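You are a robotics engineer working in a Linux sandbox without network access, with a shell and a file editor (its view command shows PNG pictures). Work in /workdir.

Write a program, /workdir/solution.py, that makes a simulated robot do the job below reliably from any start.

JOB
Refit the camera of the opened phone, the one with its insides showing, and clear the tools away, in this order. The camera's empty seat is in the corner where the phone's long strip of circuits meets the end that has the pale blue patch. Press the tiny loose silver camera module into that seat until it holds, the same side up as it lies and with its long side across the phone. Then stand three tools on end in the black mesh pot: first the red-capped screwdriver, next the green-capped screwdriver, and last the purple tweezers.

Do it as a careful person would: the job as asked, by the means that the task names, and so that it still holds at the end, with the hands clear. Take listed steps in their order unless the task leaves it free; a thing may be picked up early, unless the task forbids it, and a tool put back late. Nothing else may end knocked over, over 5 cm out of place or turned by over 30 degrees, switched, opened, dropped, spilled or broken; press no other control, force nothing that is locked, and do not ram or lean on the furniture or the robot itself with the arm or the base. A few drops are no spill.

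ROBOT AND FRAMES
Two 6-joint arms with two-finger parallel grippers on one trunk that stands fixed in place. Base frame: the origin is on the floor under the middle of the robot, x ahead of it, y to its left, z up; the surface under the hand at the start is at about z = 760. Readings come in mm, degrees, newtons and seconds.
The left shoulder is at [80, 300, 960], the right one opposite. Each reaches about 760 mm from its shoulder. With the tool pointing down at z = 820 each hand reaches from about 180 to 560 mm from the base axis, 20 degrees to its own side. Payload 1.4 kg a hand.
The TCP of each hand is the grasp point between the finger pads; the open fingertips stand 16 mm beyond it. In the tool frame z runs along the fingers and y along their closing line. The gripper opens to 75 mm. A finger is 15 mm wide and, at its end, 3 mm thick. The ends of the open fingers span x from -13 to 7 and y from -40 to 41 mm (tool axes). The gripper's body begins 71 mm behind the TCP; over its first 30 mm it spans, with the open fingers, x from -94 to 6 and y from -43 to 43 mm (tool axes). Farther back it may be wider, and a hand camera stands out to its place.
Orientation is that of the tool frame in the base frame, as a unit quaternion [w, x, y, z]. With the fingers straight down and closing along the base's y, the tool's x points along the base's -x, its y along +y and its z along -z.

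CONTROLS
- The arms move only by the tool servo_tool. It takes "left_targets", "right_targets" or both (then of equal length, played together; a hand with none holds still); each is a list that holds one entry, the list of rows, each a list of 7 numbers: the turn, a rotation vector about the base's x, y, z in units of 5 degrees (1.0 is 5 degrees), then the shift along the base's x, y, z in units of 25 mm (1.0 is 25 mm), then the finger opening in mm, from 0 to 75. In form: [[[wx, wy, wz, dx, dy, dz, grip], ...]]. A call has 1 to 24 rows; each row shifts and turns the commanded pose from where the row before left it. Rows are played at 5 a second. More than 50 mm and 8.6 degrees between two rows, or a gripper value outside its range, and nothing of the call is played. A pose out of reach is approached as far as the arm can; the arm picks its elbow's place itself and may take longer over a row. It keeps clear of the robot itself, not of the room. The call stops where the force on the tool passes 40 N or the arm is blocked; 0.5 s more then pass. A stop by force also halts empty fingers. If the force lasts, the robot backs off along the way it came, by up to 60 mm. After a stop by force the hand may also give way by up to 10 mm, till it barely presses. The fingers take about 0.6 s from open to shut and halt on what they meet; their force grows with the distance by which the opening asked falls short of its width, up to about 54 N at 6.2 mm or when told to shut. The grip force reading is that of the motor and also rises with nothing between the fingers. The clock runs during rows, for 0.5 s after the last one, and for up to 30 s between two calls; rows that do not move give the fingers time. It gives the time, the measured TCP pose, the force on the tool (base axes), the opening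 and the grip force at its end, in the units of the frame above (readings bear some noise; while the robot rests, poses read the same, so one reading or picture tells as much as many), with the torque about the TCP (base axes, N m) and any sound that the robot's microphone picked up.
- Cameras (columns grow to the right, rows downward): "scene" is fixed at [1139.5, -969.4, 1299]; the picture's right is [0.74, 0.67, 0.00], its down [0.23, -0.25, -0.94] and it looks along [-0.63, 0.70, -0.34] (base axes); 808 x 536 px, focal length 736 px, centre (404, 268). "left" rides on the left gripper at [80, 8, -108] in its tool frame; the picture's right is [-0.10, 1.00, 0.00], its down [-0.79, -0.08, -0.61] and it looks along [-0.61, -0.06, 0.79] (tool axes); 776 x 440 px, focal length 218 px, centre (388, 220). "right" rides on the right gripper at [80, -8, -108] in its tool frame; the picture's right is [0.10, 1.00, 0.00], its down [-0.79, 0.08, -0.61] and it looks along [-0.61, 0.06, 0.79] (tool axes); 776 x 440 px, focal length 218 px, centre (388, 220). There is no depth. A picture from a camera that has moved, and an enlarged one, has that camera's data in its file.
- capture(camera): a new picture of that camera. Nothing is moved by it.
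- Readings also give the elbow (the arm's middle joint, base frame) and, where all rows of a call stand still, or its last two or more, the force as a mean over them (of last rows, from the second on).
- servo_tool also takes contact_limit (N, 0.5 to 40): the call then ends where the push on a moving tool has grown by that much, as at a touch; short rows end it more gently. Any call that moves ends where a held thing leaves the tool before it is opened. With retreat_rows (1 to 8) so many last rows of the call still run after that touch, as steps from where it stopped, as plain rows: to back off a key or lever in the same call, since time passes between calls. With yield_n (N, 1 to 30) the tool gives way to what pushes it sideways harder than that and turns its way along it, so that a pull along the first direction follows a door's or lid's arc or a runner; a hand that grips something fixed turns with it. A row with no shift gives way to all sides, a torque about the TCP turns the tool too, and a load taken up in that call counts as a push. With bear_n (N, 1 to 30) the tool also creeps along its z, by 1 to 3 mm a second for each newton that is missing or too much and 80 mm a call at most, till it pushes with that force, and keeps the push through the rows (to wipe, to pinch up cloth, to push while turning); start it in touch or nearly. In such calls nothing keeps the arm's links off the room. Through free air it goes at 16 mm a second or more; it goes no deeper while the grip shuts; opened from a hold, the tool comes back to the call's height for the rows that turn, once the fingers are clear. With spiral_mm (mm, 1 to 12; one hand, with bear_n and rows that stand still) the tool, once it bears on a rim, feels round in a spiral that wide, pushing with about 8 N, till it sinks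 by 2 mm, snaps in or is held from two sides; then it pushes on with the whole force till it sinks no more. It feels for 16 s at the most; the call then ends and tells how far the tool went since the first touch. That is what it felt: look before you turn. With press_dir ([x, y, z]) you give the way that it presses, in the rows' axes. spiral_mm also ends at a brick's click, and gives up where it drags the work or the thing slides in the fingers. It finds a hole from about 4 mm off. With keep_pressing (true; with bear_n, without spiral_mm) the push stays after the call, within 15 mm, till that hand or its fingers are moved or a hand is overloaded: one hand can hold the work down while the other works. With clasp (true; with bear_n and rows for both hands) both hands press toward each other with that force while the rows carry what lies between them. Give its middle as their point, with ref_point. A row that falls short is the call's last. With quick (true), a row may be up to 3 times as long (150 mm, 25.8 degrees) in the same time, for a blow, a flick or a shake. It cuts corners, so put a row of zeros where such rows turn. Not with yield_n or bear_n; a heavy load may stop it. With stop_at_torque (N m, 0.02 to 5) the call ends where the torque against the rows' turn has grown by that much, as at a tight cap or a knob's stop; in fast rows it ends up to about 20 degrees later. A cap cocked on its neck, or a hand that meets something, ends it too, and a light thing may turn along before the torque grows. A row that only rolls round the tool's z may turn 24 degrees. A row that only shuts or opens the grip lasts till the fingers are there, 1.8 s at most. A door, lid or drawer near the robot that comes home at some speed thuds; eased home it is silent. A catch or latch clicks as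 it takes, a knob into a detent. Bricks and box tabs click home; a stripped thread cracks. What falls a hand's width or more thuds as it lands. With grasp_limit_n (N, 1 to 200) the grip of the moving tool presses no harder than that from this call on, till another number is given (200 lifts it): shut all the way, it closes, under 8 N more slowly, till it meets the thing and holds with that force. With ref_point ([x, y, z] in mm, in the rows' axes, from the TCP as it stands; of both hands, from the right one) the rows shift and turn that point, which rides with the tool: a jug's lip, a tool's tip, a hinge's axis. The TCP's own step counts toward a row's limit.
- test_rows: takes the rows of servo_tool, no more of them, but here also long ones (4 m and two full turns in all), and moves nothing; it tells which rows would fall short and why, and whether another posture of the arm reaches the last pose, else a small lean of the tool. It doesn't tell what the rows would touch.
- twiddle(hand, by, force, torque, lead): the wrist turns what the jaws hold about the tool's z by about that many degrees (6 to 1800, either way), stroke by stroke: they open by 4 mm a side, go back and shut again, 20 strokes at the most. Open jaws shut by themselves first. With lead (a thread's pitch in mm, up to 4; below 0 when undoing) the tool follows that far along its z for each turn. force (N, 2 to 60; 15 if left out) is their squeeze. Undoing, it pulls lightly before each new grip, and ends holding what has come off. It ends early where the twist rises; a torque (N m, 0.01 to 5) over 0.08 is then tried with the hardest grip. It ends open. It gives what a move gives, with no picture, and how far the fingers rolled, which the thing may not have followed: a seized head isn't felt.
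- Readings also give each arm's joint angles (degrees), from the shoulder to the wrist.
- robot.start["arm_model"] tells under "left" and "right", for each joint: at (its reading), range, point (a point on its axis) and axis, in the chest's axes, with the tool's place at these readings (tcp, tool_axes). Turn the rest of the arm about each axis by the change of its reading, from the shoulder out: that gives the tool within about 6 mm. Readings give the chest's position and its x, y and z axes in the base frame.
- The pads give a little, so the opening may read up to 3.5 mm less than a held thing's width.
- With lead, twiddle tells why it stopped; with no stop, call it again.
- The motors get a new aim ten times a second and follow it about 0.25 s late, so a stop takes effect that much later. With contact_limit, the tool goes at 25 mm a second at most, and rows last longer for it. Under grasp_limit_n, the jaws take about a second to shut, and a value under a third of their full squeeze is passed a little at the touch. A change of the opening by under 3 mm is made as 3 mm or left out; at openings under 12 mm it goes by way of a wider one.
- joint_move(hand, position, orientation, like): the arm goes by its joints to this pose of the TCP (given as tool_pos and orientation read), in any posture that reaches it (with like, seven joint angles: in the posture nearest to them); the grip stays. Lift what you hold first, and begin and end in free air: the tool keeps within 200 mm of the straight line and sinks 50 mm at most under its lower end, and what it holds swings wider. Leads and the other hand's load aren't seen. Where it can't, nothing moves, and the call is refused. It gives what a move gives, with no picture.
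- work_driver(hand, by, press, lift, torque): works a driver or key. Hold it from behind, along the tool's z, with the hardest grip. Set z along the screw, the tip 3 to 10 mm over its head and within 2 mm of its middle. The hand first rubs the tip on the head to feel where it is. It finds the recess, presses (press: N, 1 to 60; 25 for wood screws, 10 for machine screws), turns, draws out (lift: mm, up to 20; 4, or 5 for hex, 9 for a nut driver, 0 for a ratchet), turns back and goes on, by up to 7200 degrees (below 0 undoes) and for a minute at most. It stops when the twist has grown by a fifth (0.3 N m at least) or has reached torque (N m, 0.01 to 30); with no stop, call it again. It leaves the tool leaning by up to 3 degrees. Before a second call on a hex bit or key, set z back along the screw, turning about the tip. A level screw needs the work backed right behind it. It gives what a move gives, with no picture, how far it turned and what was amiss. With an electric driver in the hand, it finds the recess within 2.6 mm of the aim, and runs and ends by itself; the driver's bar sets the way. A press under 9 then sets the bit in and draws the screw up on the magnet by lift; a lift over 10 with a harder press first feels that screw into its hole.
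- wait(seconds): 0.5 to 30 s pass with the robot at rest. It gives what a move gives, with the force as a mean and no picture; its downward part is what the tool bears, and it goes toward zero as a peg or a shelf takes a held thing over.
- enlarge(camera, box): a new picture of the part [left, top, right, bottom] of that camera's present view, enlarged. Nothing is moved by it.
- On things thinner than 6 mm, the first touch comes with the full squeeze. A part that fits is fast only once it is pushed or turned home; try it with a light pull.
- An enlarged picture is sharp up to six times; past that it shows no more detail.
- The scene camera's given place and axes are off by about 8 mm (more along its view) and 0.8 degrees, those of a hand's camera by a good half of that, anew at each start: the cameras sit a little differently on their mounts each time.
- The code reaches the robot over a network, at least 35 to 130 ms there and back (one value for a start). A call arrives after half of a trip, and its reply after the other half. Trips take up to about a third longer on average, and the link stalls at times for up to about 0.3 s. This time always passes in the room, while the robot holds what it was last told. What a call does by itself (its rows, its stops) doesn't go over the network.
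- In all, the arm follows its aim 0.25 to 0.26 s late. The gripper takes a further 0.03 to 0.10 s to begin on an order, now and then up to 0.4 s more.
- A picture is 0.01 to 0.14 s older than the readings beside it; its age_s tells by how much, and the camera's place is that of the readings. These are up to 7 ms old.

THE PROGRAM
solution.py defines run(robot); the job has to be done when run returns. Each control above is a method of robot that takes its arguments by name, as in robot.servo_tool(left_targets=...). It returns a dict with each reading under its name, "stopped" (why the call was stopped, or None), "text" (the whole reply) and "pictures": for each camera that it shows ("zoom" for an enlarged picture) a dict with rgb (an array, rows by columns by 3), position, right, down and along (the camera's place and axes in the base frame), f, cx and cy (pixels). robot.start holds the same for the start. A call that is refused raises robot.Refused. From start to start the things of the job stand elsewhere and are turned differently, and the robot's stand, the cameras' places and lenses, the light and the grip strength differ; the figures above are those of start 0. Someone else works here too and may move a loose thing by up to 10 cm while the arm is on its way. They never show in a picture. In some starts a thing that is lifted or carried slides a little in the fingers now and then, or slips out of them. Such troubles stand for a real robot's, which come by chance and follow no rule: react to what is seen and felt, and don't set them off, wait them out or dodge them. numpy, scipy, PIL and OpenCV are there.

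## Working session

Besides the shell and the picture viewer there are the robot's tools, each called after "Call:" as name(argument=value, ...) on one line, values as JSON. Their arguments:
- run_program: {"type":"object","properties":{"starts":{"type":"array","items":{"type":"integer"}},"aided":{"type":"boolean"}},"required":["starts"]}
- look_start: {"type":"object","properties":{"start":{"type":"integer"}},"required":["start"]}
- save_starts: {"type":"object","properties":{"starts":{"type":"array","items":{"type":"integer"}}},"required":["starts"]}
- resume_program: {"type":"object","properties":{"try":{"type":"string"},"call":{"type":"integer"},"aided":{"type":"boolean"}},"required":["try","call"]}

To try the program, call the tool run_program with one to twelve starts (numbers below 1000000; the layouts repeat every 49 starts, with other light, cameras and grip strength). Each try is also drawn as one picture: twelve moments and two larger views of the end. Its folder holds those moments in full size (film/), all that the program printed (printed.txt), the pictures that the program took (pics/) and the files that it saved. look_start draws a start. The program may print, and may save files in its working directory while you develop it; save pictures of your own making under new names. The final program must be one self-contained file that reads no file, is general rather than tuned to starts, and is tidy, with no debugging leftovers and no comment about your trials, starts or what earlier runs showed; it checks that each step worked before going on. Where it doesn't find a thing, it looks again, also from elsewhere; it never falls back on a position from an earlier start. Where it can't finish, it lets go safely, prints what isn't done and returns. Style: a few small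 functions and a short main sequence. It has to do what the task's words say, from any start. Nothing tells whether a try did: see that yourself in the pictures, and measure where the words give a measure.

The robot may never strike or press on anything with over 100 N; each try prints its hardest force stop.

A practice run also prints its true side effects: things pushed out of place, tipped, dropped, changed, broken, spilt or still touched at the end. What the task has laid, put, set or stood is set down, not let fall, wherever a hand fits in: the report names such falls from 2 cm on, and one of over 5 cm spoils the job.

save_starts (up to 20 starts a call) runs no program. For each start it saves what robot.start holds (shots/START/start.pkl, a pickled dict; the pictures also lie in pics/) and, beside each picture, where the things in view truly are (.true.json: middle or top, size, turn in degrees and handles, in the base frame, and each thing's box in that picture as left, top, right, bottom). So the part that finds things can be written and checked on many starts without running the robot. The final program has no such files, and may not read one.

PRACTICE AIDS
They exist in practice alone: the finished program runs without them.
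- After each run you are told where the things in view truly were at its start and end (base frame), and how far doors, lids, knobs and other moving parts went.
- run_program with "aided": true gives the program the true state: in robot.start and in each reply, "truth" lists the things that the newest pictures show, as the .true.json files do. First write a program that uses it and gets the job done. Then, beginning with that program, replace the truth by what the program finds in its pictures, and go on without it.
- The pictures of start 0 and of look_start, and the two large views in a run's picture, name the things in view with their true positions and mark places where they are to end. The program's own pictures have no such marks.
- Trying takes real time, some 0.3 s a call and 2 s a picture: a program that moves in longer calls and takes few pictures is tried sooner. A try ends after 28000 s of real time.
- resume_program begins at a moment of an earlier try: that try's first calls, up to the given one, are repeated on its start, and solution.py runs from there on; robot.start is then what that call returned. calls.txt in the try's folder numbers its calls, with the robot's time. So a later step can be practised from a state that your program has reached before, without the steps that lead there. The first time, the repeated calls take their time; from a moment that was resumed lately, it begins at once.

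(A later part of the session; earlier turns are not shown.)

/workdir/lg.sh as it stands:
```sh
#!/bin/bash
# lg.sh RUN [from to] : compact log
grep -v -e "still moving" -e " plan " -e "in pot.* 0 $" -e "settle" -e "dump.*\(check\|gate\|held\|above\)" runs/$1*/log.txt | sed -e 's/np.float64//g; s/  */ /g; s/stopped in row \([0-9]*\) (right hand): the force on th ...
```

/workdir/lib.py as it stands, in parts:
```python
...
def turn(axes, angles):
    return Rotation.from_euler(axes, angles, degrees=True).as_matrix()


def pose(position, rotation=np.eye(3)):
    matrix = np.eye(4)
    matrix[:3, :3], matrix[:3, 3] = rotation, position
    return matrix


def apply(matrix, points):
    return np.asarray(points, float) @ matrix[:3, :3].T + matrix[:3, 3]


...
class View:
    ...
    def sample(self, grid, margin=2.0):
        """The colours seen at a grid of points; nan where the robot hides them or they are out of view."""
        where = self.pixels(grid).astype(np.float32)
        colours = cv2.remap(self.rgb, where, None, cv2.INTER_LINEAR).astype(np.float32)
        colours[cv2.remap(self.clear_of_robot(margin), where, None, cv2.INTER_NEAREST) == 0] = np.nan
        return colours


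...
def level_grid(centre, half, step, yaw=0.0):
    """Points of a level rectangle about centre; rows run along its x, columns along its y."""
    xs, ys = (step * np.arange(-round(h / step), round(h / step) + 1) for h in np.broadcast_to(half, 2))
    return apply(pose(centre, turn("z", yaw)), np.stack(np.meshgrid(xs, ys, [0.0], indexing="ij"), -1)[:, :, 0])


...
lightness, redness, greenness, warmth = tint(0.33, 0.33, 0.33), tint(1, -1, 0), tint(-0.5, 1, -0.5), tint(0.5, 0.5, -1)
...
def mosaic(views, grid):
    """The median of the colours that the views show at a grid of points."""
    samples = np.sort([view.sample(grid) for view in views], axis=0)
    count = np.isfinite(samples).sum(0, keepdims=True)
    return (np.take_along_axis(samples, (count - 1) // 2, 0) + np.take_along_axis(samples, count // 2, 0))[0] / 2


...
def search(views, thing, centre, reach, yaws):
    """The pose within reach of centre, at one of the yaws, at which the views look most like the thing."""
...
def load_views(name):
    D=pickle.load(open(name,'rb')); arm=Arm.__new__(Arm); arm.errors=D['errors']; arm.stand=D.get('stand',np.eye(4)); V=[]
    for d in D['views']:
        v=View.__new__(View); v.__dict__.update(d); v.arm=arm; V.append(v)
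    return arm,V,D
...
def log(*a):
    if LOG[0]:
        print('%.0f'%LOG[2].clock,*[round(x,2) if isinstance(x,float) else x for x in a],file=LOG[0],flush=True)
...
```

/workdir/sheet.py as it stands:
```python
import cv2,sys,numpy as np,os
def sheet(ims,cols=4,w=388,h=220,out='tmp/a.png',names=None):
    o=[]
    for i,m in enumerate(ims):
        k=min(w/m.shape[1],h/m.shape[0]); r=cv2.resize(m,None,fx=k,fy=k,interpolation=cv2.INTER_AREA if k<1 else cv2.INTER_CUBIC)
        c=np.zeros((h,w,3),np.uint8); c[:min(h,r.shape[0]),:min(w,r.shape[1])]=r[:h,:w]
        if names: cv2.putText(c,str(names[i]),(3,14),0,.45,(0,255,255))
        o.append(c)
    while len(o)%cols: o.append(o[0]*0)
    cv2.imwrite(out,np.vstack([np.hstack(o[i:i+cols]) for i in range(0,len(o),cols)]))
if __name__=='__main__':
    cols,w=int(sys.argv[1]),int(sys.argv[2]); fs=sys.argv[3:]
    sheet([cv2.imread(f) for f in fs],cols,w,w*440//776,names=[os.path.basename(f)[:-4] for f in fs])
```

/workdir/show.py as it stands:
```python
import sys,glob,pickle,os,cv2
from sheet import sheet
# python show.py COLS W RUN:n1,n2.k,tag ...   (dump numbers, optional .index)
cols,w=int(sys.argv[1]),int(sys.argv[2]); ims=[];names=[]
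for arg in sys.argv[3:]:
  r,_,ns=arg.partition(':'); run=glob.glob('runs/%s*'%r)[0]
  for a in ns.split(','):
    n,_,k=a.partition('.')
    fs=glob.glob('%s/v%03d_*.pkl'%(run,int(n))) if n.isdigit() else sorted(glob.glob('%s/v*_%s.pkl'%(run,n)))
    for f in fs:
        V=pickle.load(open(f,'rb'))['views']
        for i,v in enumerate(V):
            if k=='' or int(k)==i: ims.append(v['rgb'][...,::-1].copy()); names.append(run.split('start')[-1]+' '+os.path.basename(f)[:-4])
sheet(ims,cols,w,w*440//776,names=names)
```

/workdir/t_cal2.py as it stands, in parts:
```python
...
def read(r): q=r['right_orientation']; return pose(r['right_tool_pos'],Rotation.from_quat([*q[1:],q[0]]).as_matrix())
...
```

```bash
cd /workdir; ./lg.sh 022_start207 80 190 | grep -v -e step -e bared | head -40; echo; ./lg.sh 022_start208 80 200 | grep -v -e step -e bared| head -40;  echo; ./lg.sh 022_start210 80 290 | grep -v -e step -e bared -e "foot" -e "dump" | head -50
```

```text
86 dump 2 over
86 find pot [ 547.34 -241.48 766. ] yaw 0.7 0.9
86 dump 3 scene
86 foot seen 1.0
86 find phone [ 392.76 -156.72 763. ] yaw 0.1 0.71
86 find module [ 444.98 -220.97 763. ] yaw 8.3 0.75
86 module in seat [ -83.34 -119.6 0. ] yaw -81.8
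86 grip [-0. 0.81 14.1 ] yaw -90.0 (-10, 16, 28) goal [ 325.23 -137.85 772. ] yaw -89.9 True
97 dump 4 scene
101 confirm camera module [ 0.81 -0.51 0. ] yaw -0.5 0.98
101 dump 5 confirm
108 bear 3 tip [ 446.42 -223.67 759.28] w 27.9 [-3.9, -0.5, 5.0] []
108 touch [ 0.55 -0.26 -2.08]
110 shut [ 2.88 0.7 -0.22] 15.6
110 dump 6 scene
110 travel 785.0 [ 335.18 -137.83 814.95] yaw -179.9
117 TROUBLE stopped in row 20 (right hand): the held thing left the tool  [ 341.16 -139.61 817.29] yaw 179.5 3.0
117 dump 7 scene
117 travel 785.0 [ 429.88 -254.2 797.1 ] yaw -81.7
132 bear 3 tip [ 430.64 -257.52 759.15] w 0.0 [-3.0, -1.1, 5.7] []
132 touch [ 0.55 -0.4 -2.22]
158 dump 8 over
158 find pot [ 547.25 -241.05 766. ] yaw 2.3 0.89
158 dump 9 scene
158 foot seen 1.0
158 find phone [ 392.75 -156.63 763. ] yaw 0.0 0.73
158 find module [ 415.11 -394.43 763. ] yaw 16.1 0.45
165 dump 10 seek
165 seek module [ 252.41 -169.3 765. ] yaw 87.0 0.58
168 dump 11 seek
168 seek module [ 337.07 -179.64 765. ] yaw 91.3 0.57
171 dump 12 seek
171 seek module [ 506.77 -234.08 765. ] yaw 80.1 0.59
175 dump 13 seek
175 seek module [ 370.19 -461.41 765. ] yaw 176.5 0.58
175 TROUBLE the camera module is not to be seen [] [ 416.89 -393.42 883.02] yaw -173.8 10.0

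86 dump 2 over
86 find pot [ 501.11 -220.01 766. ] yaw 1.7 0.91
86 dump 3 scene
86 foot seen 1.0
86 find phone [ 306.95 -202.4 763. ] yaw 110.5 0.74
86 find module [ 421.18 -219.2 763. ] yaw 8.1 0.75
86 module in seat [-120.1 -11.75 0. ] yaw 167.6
86 grip [-4.55 0. 14.47] yaw 180.0 (36, 10, 22) goal [ 400. -180. 763.] yaw 8.1 False
95 dump 4 scene
98 confirm camera module [-3.11 0.23 0. ] yaw 0.1 0.98
98 dump 5 confirm
106 bear 3 tip [ 419.23 -222. 760.75] w 22.0 [-3.9, -1.1, 6.8] []
106 touch [-3.28 -3.15 -3.52]
109 shut [3.66 0.74 1.3 ] 9.4
109 dump 6 scene
109 travel 785.0 [ 395.49 -180.64 797.47] yaw -171.9
116 bear 3 tip [ 406.42 -178.85 761.42] w 9.4 [-1.6, -0.8, 6.2] []
116 touch [ 1.59 0.58 -3.11]
141 dump 7 over
141 find pot [ 500.2 -219.8 766. ] yaw 11.3 0.91
141 dump 8 scene
141 foot seen 1.0
141 find phone [ 306.81 -202.88 763. ] yaw 110.3 0.76
141 find module [ 405.8 -179.16 763. ] yaw 8.0 0.59
141 module in seat [-120.07 -55.46 0. ] yaw 167.7
141 grip [-0. -0. 13.] yaw -90.0 (0, 16, 28) goal [ 312.37 -272.78 772. ] yaw 20.3 True
150 dump 9 scene
154 confirm camera module [-0. 0.45 0. ] yaw 0.0 1.0
154 dump 10 confirm
160 bear 3 tip [ 406.51 -179.07 757.04] w 28.3 [-3.9, -2.2, 5.6] []
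160 touch [ 1.13 -0.18 -2.96]
162 shut [3.14 1.52 0.13] 15.7
162 dump 11 scene
162 travel 785.0 [ 310.98 -269.03 815. ] yaw -69.7
167 TROUBLE stopped in row 11 (right hand): the held thing left the tool  [ 344.05 -234.56 813.2 ] yaw -73.7 0.0
189 dump 12 over
189 find pot [ 500.25 -220.06 766. ] yaw 2.4 0.92
189 dump 13 scene
189 foot seen 1.0
189 find phone [ 306.86 -202.48 763. ] yaw 110.3 0.76

90 find pot [ 622.7 -183.12 766. ] yaw 1.5 0.91
90 find phone [ 376.42 -145.51 763. ] yaw 83.3 0.65
90 find module [ 535.21 -172.37 763. ] yaw 9.5 0.7
90 module in seat [-179.83 -59.26 0. ] yaw -163.9
90 grip [-0. 1.71 14.4 ] yaw -90.0 (-20, 16, 28) goal [ 349.71 -210.34 772. ] yaw 173.3 True
107 confirm camera module [0.99 0.65 0. ] yaw -1.9 0.89
117 bear 3 tip [ 537.62 -175.6 760.18] w 28.0 [-6.2, -2.0, 1.9] []
117 touch [ 0.9 -0.31 -2.19]
120 shut [-2. -1.44 0.96] 15.5
120 travel 785.0 [ 347.89 -225.97 813.23] yaw 83.3
136 confirm seat [-1.3 1.97 0. ] yaw 0.7 0.83
136 confirm camera module [ 0.61 -6.23 0.09] yaw -0.2 0.59
136 TROUBLE the camera module is not where it should be [] [ 350.18 -224.2 816.02] yaw 83.3 15.5
136 travel 785.0 [ 519.72 -193.31 797.4 ] yaw -80.5
162 bear 3 tip [ 519.39 -199.8 760.07] w 15.5 [-6.2, -3.4, 4.0] []
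162 touch [-1.08 -0.84 -2.38]
191 find pot [ 622.8 -183.74 766. ] yaw 0.8 0.9
191 find phone [ 376.28 -146.05 763. ] yaw 83.2 0.64
191 find module [ 516.04 -195.74 763. ] yaw 10.2 0.67
191 module in seat [-163.65 -34.68 0. ] yaw -163.0
191 grip [-0. -0. 13.] yaw -90.0 (0, 16, 28) goal [ 349.44 -210.84 772. ] yaw 173.2 True
206 confirm camera module [ 0.74 -0.39 0. ] yaw -0.6 0.99
213 bear 3 tip [ 518.95 -195.38 757.09] w 28.5 [-1.9, 0.6, 5.0] []
213 touch [ 2.17 0.63 -2.91]
216 shut [ 1.3 0.28 -0.12] 15.5
216 travel 785.0 [ 348.96 -214.81 815. ] yaw 83.2
231 confirm seat [-1.01 0.55 0. ] yaw -4.5 0.66
231 confirm camera module [-5.34 0. 0.12] yaw -0.0 0.0
231 TROUBLE the camera module is not where it should be [] [ 351.43 -214.31 822.76] yaw 83.2 0.0
232 TROUBLE stopped in row 1 (right hand): the held thing left the tool  [ 350.44 -214.46 823.65] yaw 83.2 0.0
258 find pot [ 622.49 -182.74 766. ] yaw 2.3 0.9
258 find phone [ 376.11 -145.44 763. ] yaw 83.5 0.66
258 find module [ 534.63 -332.39 763. ] yaw 24.1 0.47
265 seek module [ 360.02 -198.33 765. ] yaw 76.6 0.88
265 module in seat [ -8.98 -13.14 2. ] yaw -96.9
265 grip [-0. 0. 13.] yaw 180.0 (0, 10, 22) goal [ 475. -210. 763.] yaw 76.6 False
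274 confirm camera module [-0.34 0.18 0. ] yaw -0.5 0.94
280 bear 3 tip [ 360.98 -198.65 760.15] w 22.0 [-3.0, -1.2, 6.0] []
280 touch [ 1.33 0.04 -1.85]
284 shut [0.56 0.5 0.13] 2.0
284 travel 785.0 [ 475. -210. 796.] yaw -103.4
```

```bash
cd /workdir; python show.py 3 520 022_start207:10,11 022_start208:confirm 2>&1 | tail -2; ls runs/022_start208/*.pkl | head -30 | xargs -n1 basename | tr '\n' ' '; ls runs/022_start210/*.pkl | head -50 | xargs -n1 basename | tr '\n' ' '
```

```text
v001_survey.pkl v002_over.pkl v003_scene.pkl v004_scene.pkl v005_confirm.pkl v006_scene.pkl v007_over.pkl v008_scene.pkl v009_scene.pkl v010_confirm.pkl v011_scene.pkl v012_over.pkl v013_scene.pkl v014_seek.pkl v015_seek.pkl v016_seek.pkl v017_scene.pkl v018_confirm.pkl v019_over.pkl v020_scene.pkl v021_seek.pkl v022_seek.pkl v023_seek.pkl v024_scene.pkl v025_confirm.pkl v026_over.pkl v027_scene.pkl v028_seek.pkl v029_seek.pkl v030_seek.pkl v001_survey.pkl v002_over.pkl v003_scene.pkl v004_scene.pkl v005_confirm.pkl v006_scene.pkl v007_confirm.pkl v008_confirm.pkl v009_scene.pkl v010_over.pkl v011_scene.pkl v012_scene.pkl v013_confirm.pkl v014_scene.pkl v015_confirm.pkl v016_confirm.pkl v017_over.pkl v018_scene.pkl v019_seek.pkl v020_scene.pkl v021_confirm.pkl v022_scene.pkl v023_over.pkl v024_scene.pkl v025_seek.pkl v026_seek.pkl v027_seek.pkl v028_seek.pkl v029_over.pkl v030_scene.pkl v031_seek.pkl v032_seek.pkl v033_seek.pkl v034_seek.pkl v035_over.pkl v036_scene.pkl v037_seek.pkl v038_seek.pkl v039_seek.pkl v040_seek.pkl v041_over.pkl v042_scene.pkl v043_seek.pkl v044_seek.pkl v045_seek.pkl v046_seek.pkl v047_over.pkl v048_scene.pkl v049_seek.pkl v050_seek.pkl 
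```

```bash
cd /workdir; python show.py 3 520 022_start207:10,11 022_start208:14,16,18 022_start210:8,16,19,21,25,26,27
```

```text
(no output)
```

View /workdir/tmp/a.png

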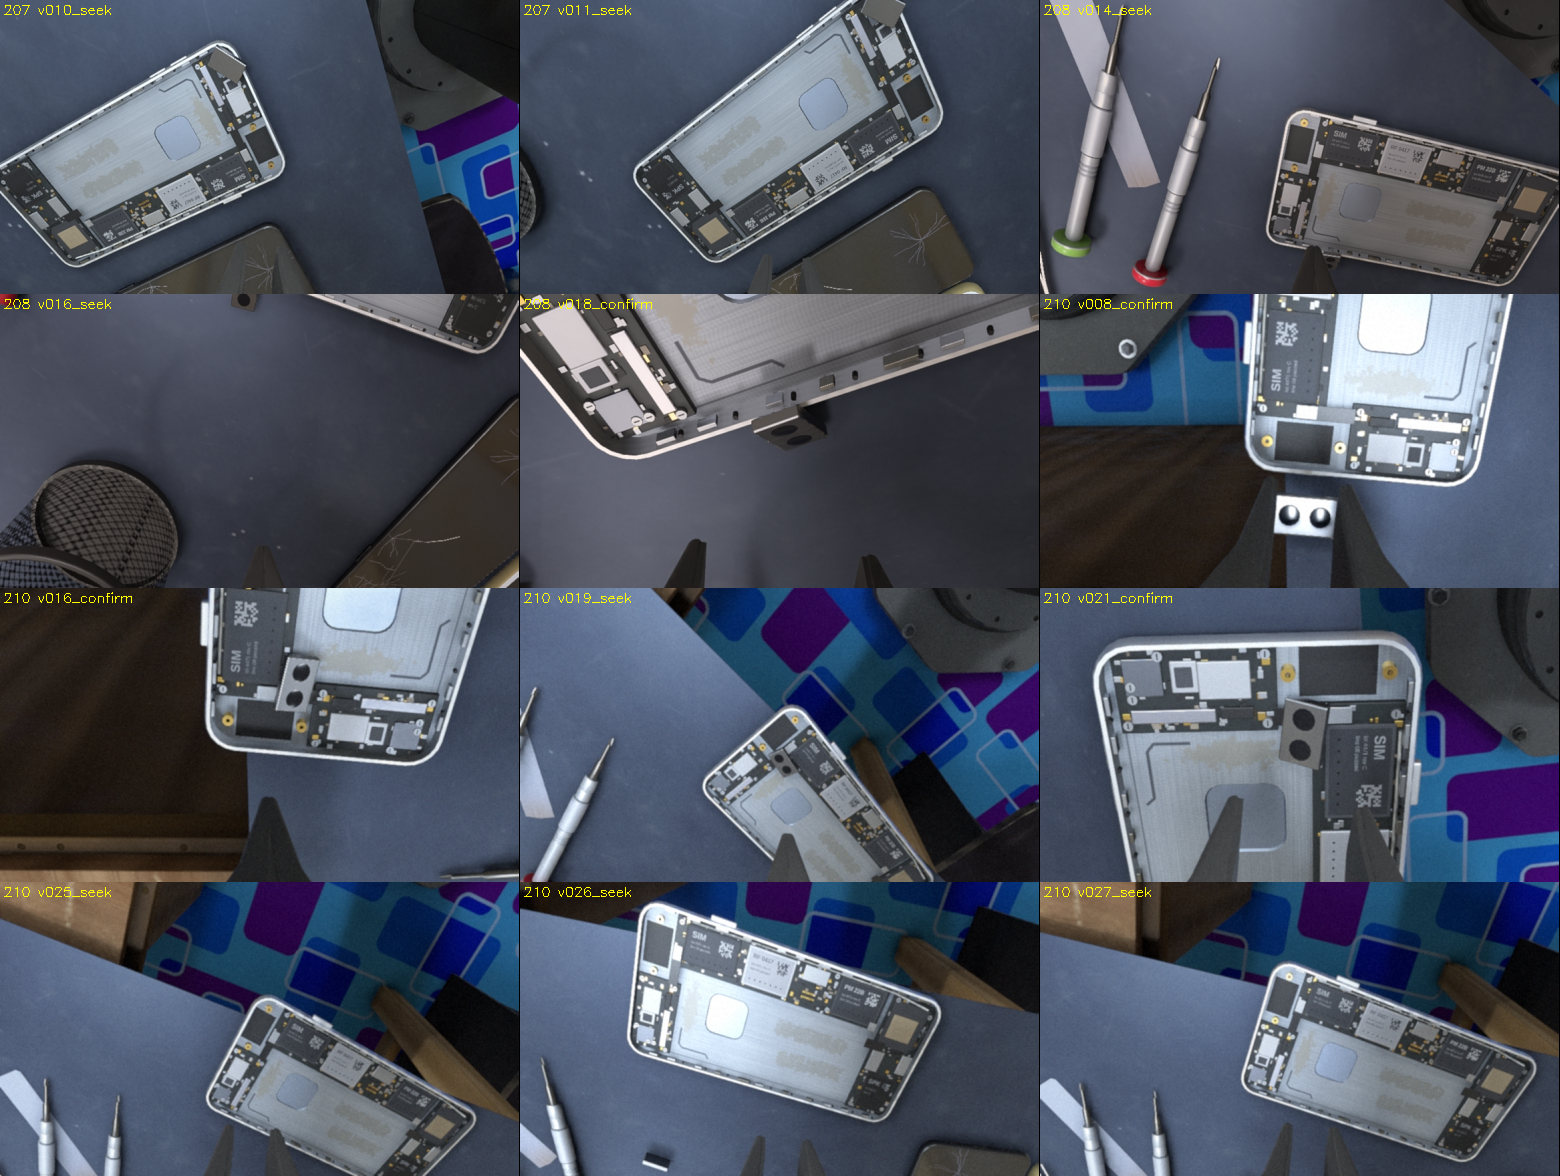

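```bash
cd /workdir; ./lg.sh 022_start202 150 700 | grep -v -e step -e "foot" -e "dump" -e "bared [0-9]\{1,2\}$" -e bear -e "in pot" -e travel -e above | cut -c1-130 | head -50; echo; ./lg.sh 022_start211 85 800 | grep -e TROUBLE -e grip -e "find [mrg]" -e "find pur" -e touch -e shut | cut -c1-150
```

```text
151 confirm camera module [ 0.04 -0.65 0. ] yaw -1.7 0.97
157 touch [-2.13 -0.22 -1.2 ]
168 confirm camera module [-1.47 -1.32 0. ] yaw -3.2 0.96
191 find pot [ 637.94 -211.37 766. ] yaw 0.3 0.95
191 find red [ 485.9 -287.45 767. ] yaw -173.9 0.84
191 grip [-29.19 -0. 10.1 ] yaw -0.0 (10, 9.5, 22) goal [ 642.26 -206.45 840.2 ] yaw -131.3 True
201 confirm red [ 3.97 -1.61 0. ] yaw 0.5 0.77
210 touch [0.04 0.24 3.89]
213 shut [ 3.86 -0.91 -0.26] 6.5
224 pot bared 113
229 lowered 25 [ 0.63 -1.39 23.49] 6.5 []
229 lowered 25 [ 0.63 -1.39 23.49] 6.5 []
231 lowered 0 [-0.77 0.09 -2.12] 6.5 []
231 lowered 0 [-0.77 0.09 -2.12] 6.5 []
232 pot bared 114
259 find pot [ 638.12 -210.39 766. ] yaw 2.4 0.95
278 find pot [ 638.05 -209.45 766. ] yaw 0.7 0.95
278 find green [ 490.14 -334.98 767. ] yaw -173.2 0.56
278 TROUBLE the green is not to be seen [] [ 330.76 -375.5 938.21] yaw -173.4 20.6
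300 find pot [ 637.71 -211.55 766. ] yaw -0.6 0.95
300 find green [ 491.11 -332.38 767. ] yaw -174.7 0.67
300 grip [-30. -0. 9.] yaw -0.0 (0, 9.5, 22) goal [ 645.72 -216.41 835.56] yaw 148.7 True
313 confirm green [ 0.39 -3.43 0. ] yaw 0.1 0.66
321 touch [ 0.03 -0.3 5.35]
323 shut [-0.99 0.48 0.9 ] 6.7
344 lowered 25 [ 0.77 0.58 27.23] 6.9 []
344 lowered 25 [ 0.77 0.58 27.23] 6.9 []
346 lowered 0 [-1.18 -0.6 -1.49] 6.9 []
346 lowered 0 [-1.18 -0.6 -1.49] 6.9 []
376 find pot [ 636.82 -211.2 766. ] yaw -0.5 0.95
376 find green [636.27 -40.48 767. ] yaw 169.0 0.51
376 TROUBLE the green is not to be seen [] [ 532.14 -171.7 945.19] yaw -153.9 21.0
399 find pot [ 637.18 -211.3 766. ] yaw 2.1 0.94
399 find green [ 615.68 -502.08 767. ] yaw 173.7 0.48
399 TROUBLE the green is not to be seen [] [ 550.76 -190.76 946.76] yaw -151.7 21.0
421 find pot [ 637.72 -211.03 766. ] yaw 3.1 0.95
421 find green [ 658.61 -420.88 767. ] yaw 42.6 0.49
421 TROUBLE the green is not to be seen [] [ 544.78 -186.31 946.09] yaw -171.7 21.0
439 find pot [ 636.25 -210.86 766. ] yaw -0.7 0.93
439 find green [ 630.2 -500.63 767. ] yaw 148.6 0.5
439 TROUBLE the green is not to be seen [] [ 369.64 -349.3 934.81] yaw 169.8 21.0
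459 find pot [ 637.06 -210.74 766. ] yaw 0.2 0.95
478 find pot [ 636.96 -211.76 766. ] yaw 0.6 0.94
478 find purple tweezers [ 641.9 -293.8 765. ] yaw -3.3 0.81
478 grip [-36.25 0. 11.91] yaw 180.0 (42, 15, 27) goal [ 550. -240. 765.] yaw 76.7 False
492 confirm purple tweezers [-9.82 -0.14 0. ] yaw -2.1 0.64
498 touch [ 0.11 0.52 -3.23]
501 shut [ 1.99 -0.64 -0.17] 12.4
516 touch [ 4.13 -0.25 0.36]
548 find pot [ 603.39 -149.31 766. ] yaw 20.8 0.92

89 find module [ 482.47 -169.78 763. ] yaw 8.8 0.85
89 grip [ 0. 0. 13.] yaw 90.0 (0, 16, 28) goal [ 433.4 -203.75 772. ] yaw 91.0 True
112 touch [0.4 1.12 0.53]
115 shut [4.68 1.36 0.04] 15.7
117 TROUBLE stopped in row 1 (right hand): the held thing left the tool  [ 488.95 -167.09 803.99] yaw 97.7 0.0
118 TROUBLE stopped in row 1 (right hand): the held thing left the tool  [ 487.13 -167.49 804.03] yaw 97.8 0.0
142 find module [ 488.54 -168.35 763. ] yaw 7.3 0.85
142 grip [-0. -0. 13.] yaw -90.0 (0, 16, 28) goal [ 432.75 -203.78 772. ] yaw -88.9 True
163 touch [ 0.25 -0.33 0.34]
166 shut [ 3.83 1.36 -0.09] 15.7
200 touch [1.6 0.25 0.47]
237 find red [ 427.72 -265.8 767. ] yaw -172.5 0.78
237 grip [-29.19 -0. 10.1 ] yaw -0.0 (10, 9.5, 22) goal [ 598.19 -189.11 840.2 ] yaw -128.8 True
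254 touch [-1.47 1.01 -1.55]
256 shut [-0.11 -0.09 0.15] 7.0
323 find green [ 432.37 -309.06 767. ] yaw -174.3 0.71
323 grip [-30. -0. 9.] yaw -0.0 (0, 9.5, 22) goal [ 595.9 -196.39 841.56] yaw 151.1 True
339 touch [-2.39 -0.33 -1.13]
342 shut [-0.23 1.48 -0.22] 6.9
344 TROUBLE stopped in row 9 (right hand): the held thing left the tool ['heard: thud, thud', 'stopped in row 9 (right hand): the held thing left the 
364 find green [ 363.28 -369.04 767. ] yaw 147.3 0.85
364 grip [-30. -0. 9.] yaw -0.0 (0, 9.5, 22) goal [ 600.79 -199.67 841.56] yaw 151.1 True
380 touch [-2.19 0.92 -0.65]
382 shut [ 2.21 -0.93 -0.36] 7.0
452 find purple tweezers [ 544.62 -310.59 765. ] yaw 42.1 0.7
452 grip [17.45 0. 12.47] yaw 180.0 (36, 15, 27) goal [ 520. -315. 765.] yaw 62.1 False
473 touch [-1.5 0.8 -0.78]
475 shut [ 3.57 -0.38 0.41] 7.5
487 touch [ 2.95 -0.04 2.03]
516 find purple tweezers [ 518.48 -324.45 765. ] yaw 57.9 0.75
516 grip [20.29 0. 12.4 ] yaw 180.0 (20, 15, 27) goal [ 490. -225. 765.] yaw 97.9 False
535 touch [-0.09 0.35 -0.48]
538 shut [ 5.13 -0.23 0.31] 7.5
551 touch [-0.65 0.12 -0.14]
581 find purple tweezers [ 485.88 -230.07 765. ] yaw 100.6 0.89
581 grip [-30. -0. 11.] yaw -0.0 (0, 15, 27) goal [ 593.12 -194.98 841.56] yaw 171.2 True
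595 TROUBLE the purple tweezers is not where it should be [] [ 494.19 -264.72 811.1 ] yaw 100.1 26.6
620 find purple tweezers [ 513.93 -217.27 765. ] yaw 151.9 0.88
620 grip [26.55 -0. 12.47] yaw -0.0 (36, 15, 27) goal [ 490. -225. 765.] yaw -88.1 False
640 touch [ 0.08 -0.48 -0.48]
642 shut [3.15 1.16 0.77] 7.0
661 touch [-2.28 1.23 -0.86]
692 find purple tweezers [ 484.74 -231. 765. ] yaw -89.2 0.86
692 grip [-30. -0. 11.] yaw -0.0 (0, 15, 27) goal [ 593.85 -195.5 841.56] yaw -168.9 True
710 touch [-1.17 -0.95 0.15]
712 shut [ 1.75 0.32 -0.12] 13.3
```

```bash
cd /workdir; ./lg.sh 022_start202 478 560 | cut -c1-150 | head -40; ls runs/022_start202/film runs/022_start202/*.pkl | xargs -n1 basename | tr '\n' ' ' | cut -c1-900
```

```text
478 dump 44 over
478 find pot [ 636.96 -211.76 766. ] yaw 0.6 0.94
478 in pot red 63 [ 678.9 -191.83 857.65]
478 in pot green 22 [ 665.05 -231.76 864.55]
478 dump 45 scene
478 foot seen 1.0
478 find purple tweezers [ 641.9 -293.8 765. ] yaw -3.3 0.81
478 grip [-36.25 0. 11.91] yaw 180.0 (42, 15, 27) goal [ 550. -240. 765.] yaw 76.7 False
487 dump 46 scene
487 pot bared 0
492 confirm purple tweezers [-9.82 -0.14 0. ] yaw -2.1 0.64
492 dump 47 confirm
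494 step [-0.65 -0.16 8.31] [-5.2, -0.2, 1.9]
494 step [-0.04 0.16 6.27] [-4.2, -0.7, 1.5]
495 step [-0.15 0.46 3.64] [-3.2, -0.2, 1.6]
496 step [-0.01 0.74 1.04] [-4.5, -0.8, 1.7]
498 bear 3 tip [ 606.64 -290.48 761.68] w 27.1 [-7.1, -0.6, 6.5] []
498 touch [ 0.11 0.52 -3.23]
501 shut [ 1.99 -0.64 -0.17] 12.4
501 dump 48 scene
501 pot bared 0
501 travel 785.0 [ 541.65 -275.27 796.91] yaw -103.3
512 step [-1.31 -1. 7.15] [-4.3, 0.5, 1.3]
513 step [-1.3 -0.43 5.02] [-3.9, 0.7, 1.3]
514 step [ 0.13 -0.17 2.46] [-1.2, 0.1, 0.8]
516 bear 3 tip [ 548.31 -265.04 765.44] w 11.8 [-3.8, -0.6, 4.7] []
516 touch [ 4.13 -0.25 0.36]
548 dump 49 over
548 find pot [ 603.39 -149.31 766. ] yaw 20.8 0.92
548 in pot red 90 [ 644.15 -153.53 860.22]
548 in pot green 220 [ 625.86 -175.83 857.07]
548 dump 50 scene
548 foot seen 1.0
548 find purple tweezers [ 556.38 -228.67 765. ] yaw 77.0 0.81
548 grip [-30. -0. 11.] yaw -0.0 (0, 15, 27) goal [ 605.67 -148.68 841.56] yaw -164.5 True
558 dump 51 scene
558 pot bared 0
v001_survey.pkl v002_over.pkl v003_scene.pkl v004_scene.pkl v005_confirm.pkl v006_scene.pkl v007_confirm.pkl v008_confirm.pkl v009_confirm.pkl v010_confirm.pkl v011_confirm.pkl v012_over.pkl v013_scene.pkl v014_scene.pkl v015_confirm.pkl v016_scene.pkl v017_above.pkl v018_scene.pkl v019_inserted.pkl v020_scene.pkl v021_over.pkl v022_scene.pkl v023_over.pkl v024_scene.pkl v025_over.pkl v026_scene.pkl v027_scene.pkl v028_confirm.pkl v029_scene.pkl v030_above.pkl v031_scene.pkl v032_inserted.pkl v033_scene.pkl v034_over.pkl v035_scene.pkl v036_over.pkl v037_scene.pkl v038_over.pkl v039_scene.pkl v040_over.pkl v041_scene.pkl v042_over.pkl v043_scene.pkl v044_over.pkl v045_scene.pkl v046_scene.pkl v047_confirm.pkl v048_scene.pkl v049_over.pkl v050_scene.pkl v051_scene.pkl v052_confirm.pkl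 v053_scene.pkl v054_above.pkl v055_scene.pkl v056_inserted.pkl v057_scene.pkl v058_over.pkl v059_scene.pk
```

View /workdir/runs/022_start202/film.png

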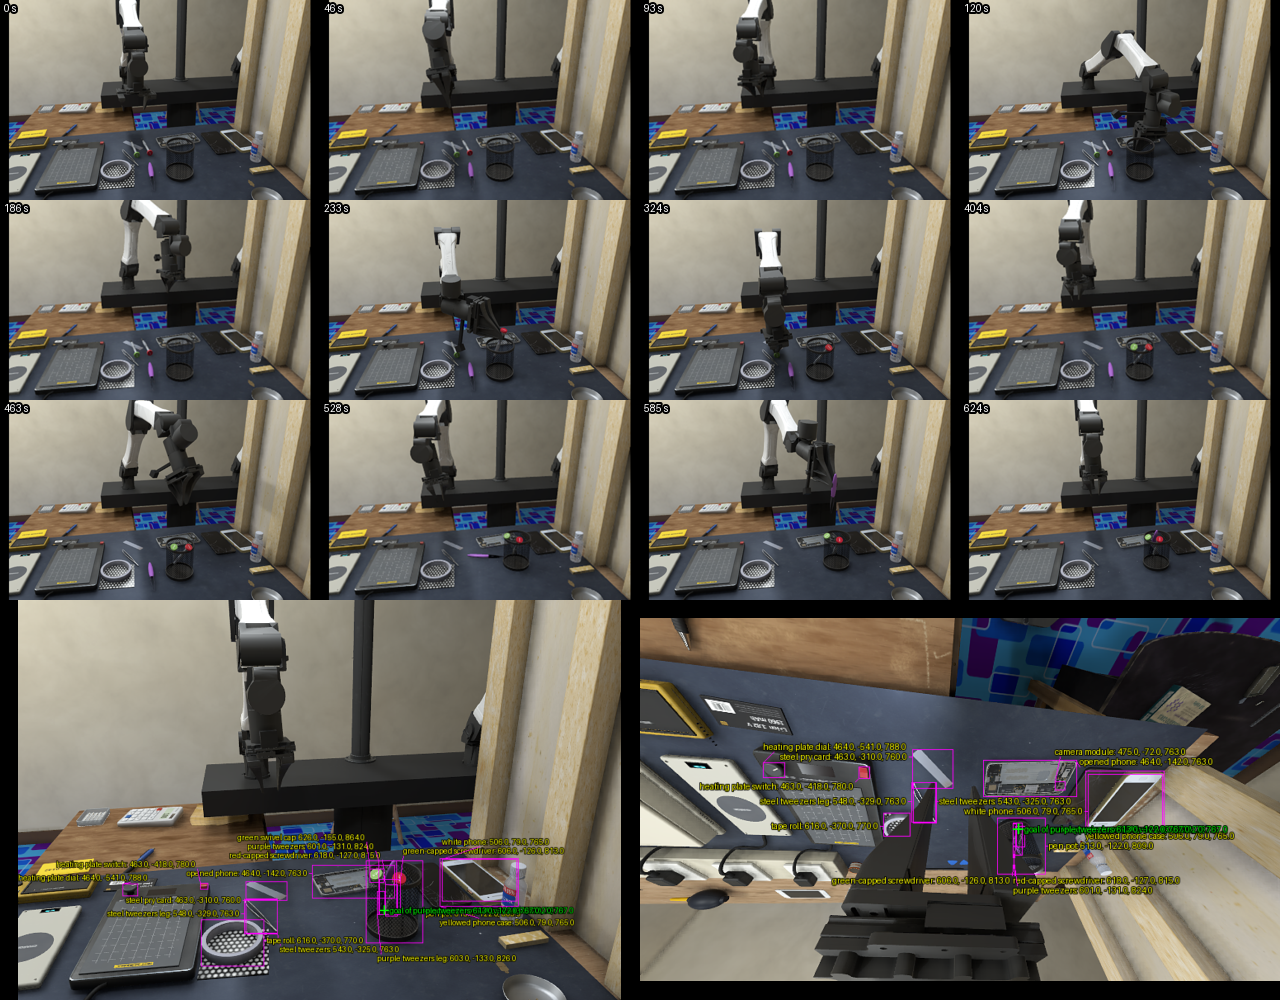

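```bash
cd /workdir; cat > mos.py <<'EOF'
# python mos.py RUN n1,n2,.. [x0 x1 y0 y1 scale cols] : top-down mosaics of overview dumps -> tmp/a.png
import sys,glob
from lib import *
from sheet import sheet
a=sys.argv; x0,x1,y0,y1,sc,cols=map(float,a[3:9]) if len(a)>3 else (280,720,-470,-30,1,3)
ims=[];names=[]
for r in a[1].split(','):
  run=glob.glob('runs/%s'%r)[0]
  fs=sorted(glob.glob(run+'/v*_over.pkl'))
  for i in a[2].split(','):
    f=fs[int(i)]; arm,V,D=load_views(f)
    m=mosaic(V,level_grid([(x0+x1)/2,(y0+y1)/2,764],[(x1-x0)/2,(y1-y0)/2],1/sc))
    ims.append(np.nan_to_num(m).astype(np.uint8)[::-1,::-1,::-1].copy()); names.append(r.split('start')[1]+' '+f[-13:-9])
sheet(ims,int(cols),ims[0].shape[1],ims[0].shape[0],names=names)
EOF
ls runs/022_start211/*over.pkl | wc -l; python mos.py 022_start211 4,5,6,7,8,9 380 640 -420 -160 1.6 3
```

```text
13
```

View /workdir/tmp/a.png

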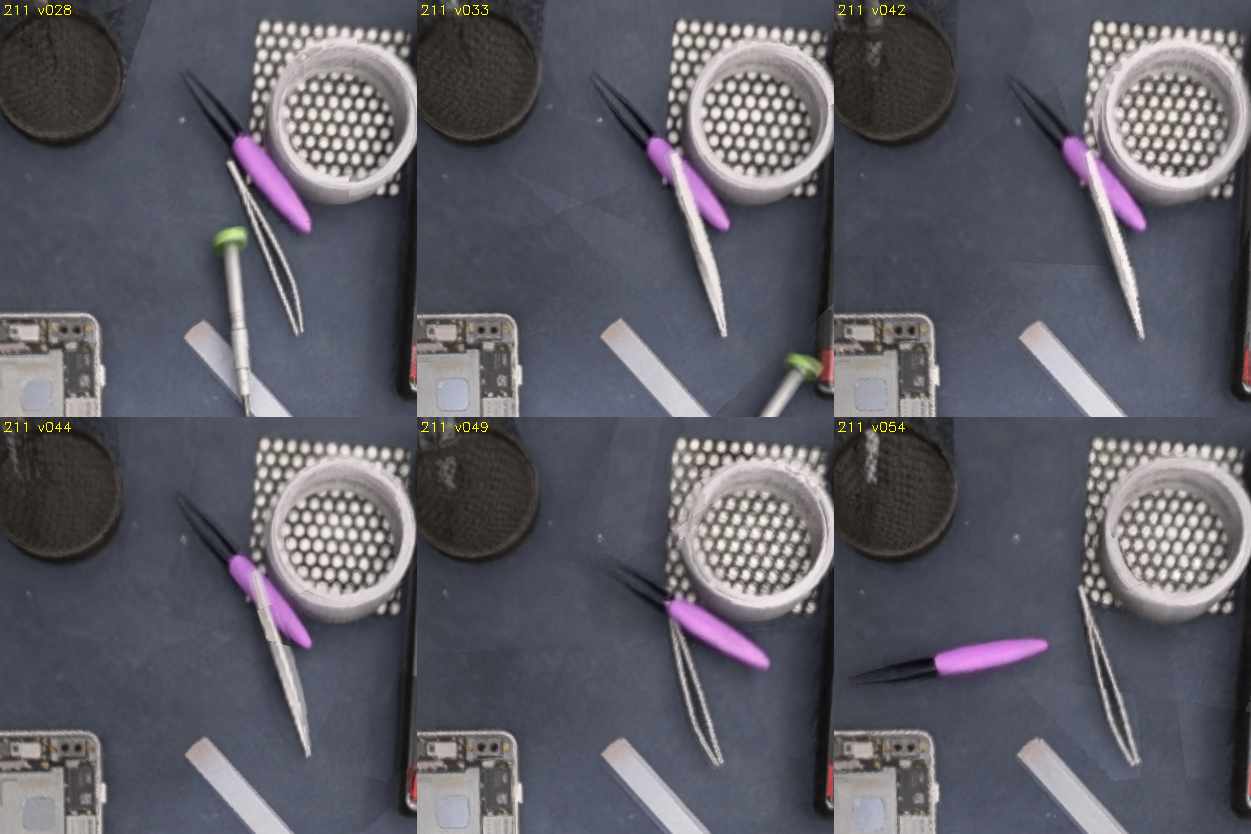

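```bash
cd /workdir; python - <<'EOF'
import glob,re
for d in sorted(glob.glob('runs/01[789]*')+glob.glob('runs/022*')):
    try: L=open(d+'/log.txt').read().replace('np.float64','').split('\n')
    except: continue
    n=0;out=[];th='';t0=0;p0=''
    for l in L:
        w=l.split()
        if len(w)<3: continue
        if w[1]=='find' and w[2] not in('pot','phone'): th=w[2][:3]
        if w[1]=='shut': n+=1;t0=int(w[0]); new=True
        if w[1]=='bear': p0=re.search(r'tip \[(.*?)\]',l)[1].split() if 'tip [' in l else p0
        if 'TROUBLE' in l and ('left the tool' in l or 'slipped' in l) and n:
            p=re.findall(r'\[([-\d. ]+)\] yaw',l)
            if new: out.append('%s#%d +%ds from %s at %s'%(th,n,int(w[0])-t0,[round(float(x)) for x in p0],[round(float(x)) for x in p[-1].split()] if p else ''))
            new=False
    if out: print(d[5:],'grips',n,*out,sep='\n    ')
EOF
```

```text
018_start110
    grips
    12
    gre#6 +2s from [400, -356, 758] at [393, -355, 860]
019_start117
    grips
    8
    mod#1 +24s from [508, -170, 763] at [478, -191, 814]
    pur#6 +3s from [499, -224, 761] at [500, -224, 854]
019_start52
    grips
    8
    mod#2 +4s from [576, -179, 757] at [540, -177, 797]
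022_start207
    grips
    1
    mod#1 +7s from [446, -224, 759] at [341, -140, 817]
022_start208
    grips
    2
    mod#2 +5s from [407, -179, 757] at [344, -235, 813]
022_start210
    grips
    3
    mod#2 +16s from [519, -195, 757] at [350, -214, 824]
022_start211
    grips
    9
    mod#1 +2s from [483, -169, 761] at [489, -167, 804]
    gre#4 +2s from [460, -305, 759] at [459, -305, 903]
022_start213
    grips
    7
    pur#6 +2s from [360, -398, 760] at [358, -396, 838]
```

```bash
cd /workdir
cp -r src tmp/src_v4; cat > t_relief.py <<'EOF'
from lib import *
import glob,re
from sheet import sheet
out=[]
for run,ph in (('022_start207',pose([392.75,-156.65,760],turn('z',0.05))),('022_start208',pose([306.85,-202.5,760],turn('z',110.3)))):
    V=[load_views(f)[1][0] for f in sorted(glob.glob('runs/%s/v*_seek.pkl'%run))]
    flat=level_grid([0,0,0],(84,43),0.25); zs=np.arange(-3,10,.5); C=[]
    for z in zs:
        S=np.array([lightness(v.sample(apply(ph,flat+[0,0,z])),1) for v in V])
        S=np.array([s-cv2.GaussianBlur(s,(21,21),4) for s in S]); m=np.nanmedian(S,0)
        C.append(cv2.GaussianBlur(np.nan_to_num(np.nanmean(np.minimum(np.abs(S-m),.2),0)),None,4))
    H=zs[np.argmin(C,0)]
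    col=cv2.applyColorMap(np.uint8((H+3)/13*255),cv2.COLORMAP_JET)
    im=np.nan_to_num(mosaic(V,apply(ph,flat+[0,0,4]))).astype(np.uint8)[...,::-1].copy()
    for x,y in [(-67,19),(-67,-7),(-66,-25),(-58,-20),(-45,25),(-13,24),(30,25),(60,19),(62,-20),(0,-10),(-28,-3),(0,-36),(-76.5,0),(-57,10),(-50,15),(-73,-15)]:
        i,j=int((x+84)*4),int((y+43)*4); cv2.putText(im,'%.1f'%np.median(H[i-3:i+4,j-3:j+4]),(j-12,i+4),0,.45,(0,255,255),1)
    out+=[im,col]
cv2.imwrite('tmp/a.png',np.hstack(out))
EOF
python t_relief.py 2>&1 | grep -v -i warn | tail -3
```

```text
(no output)
```

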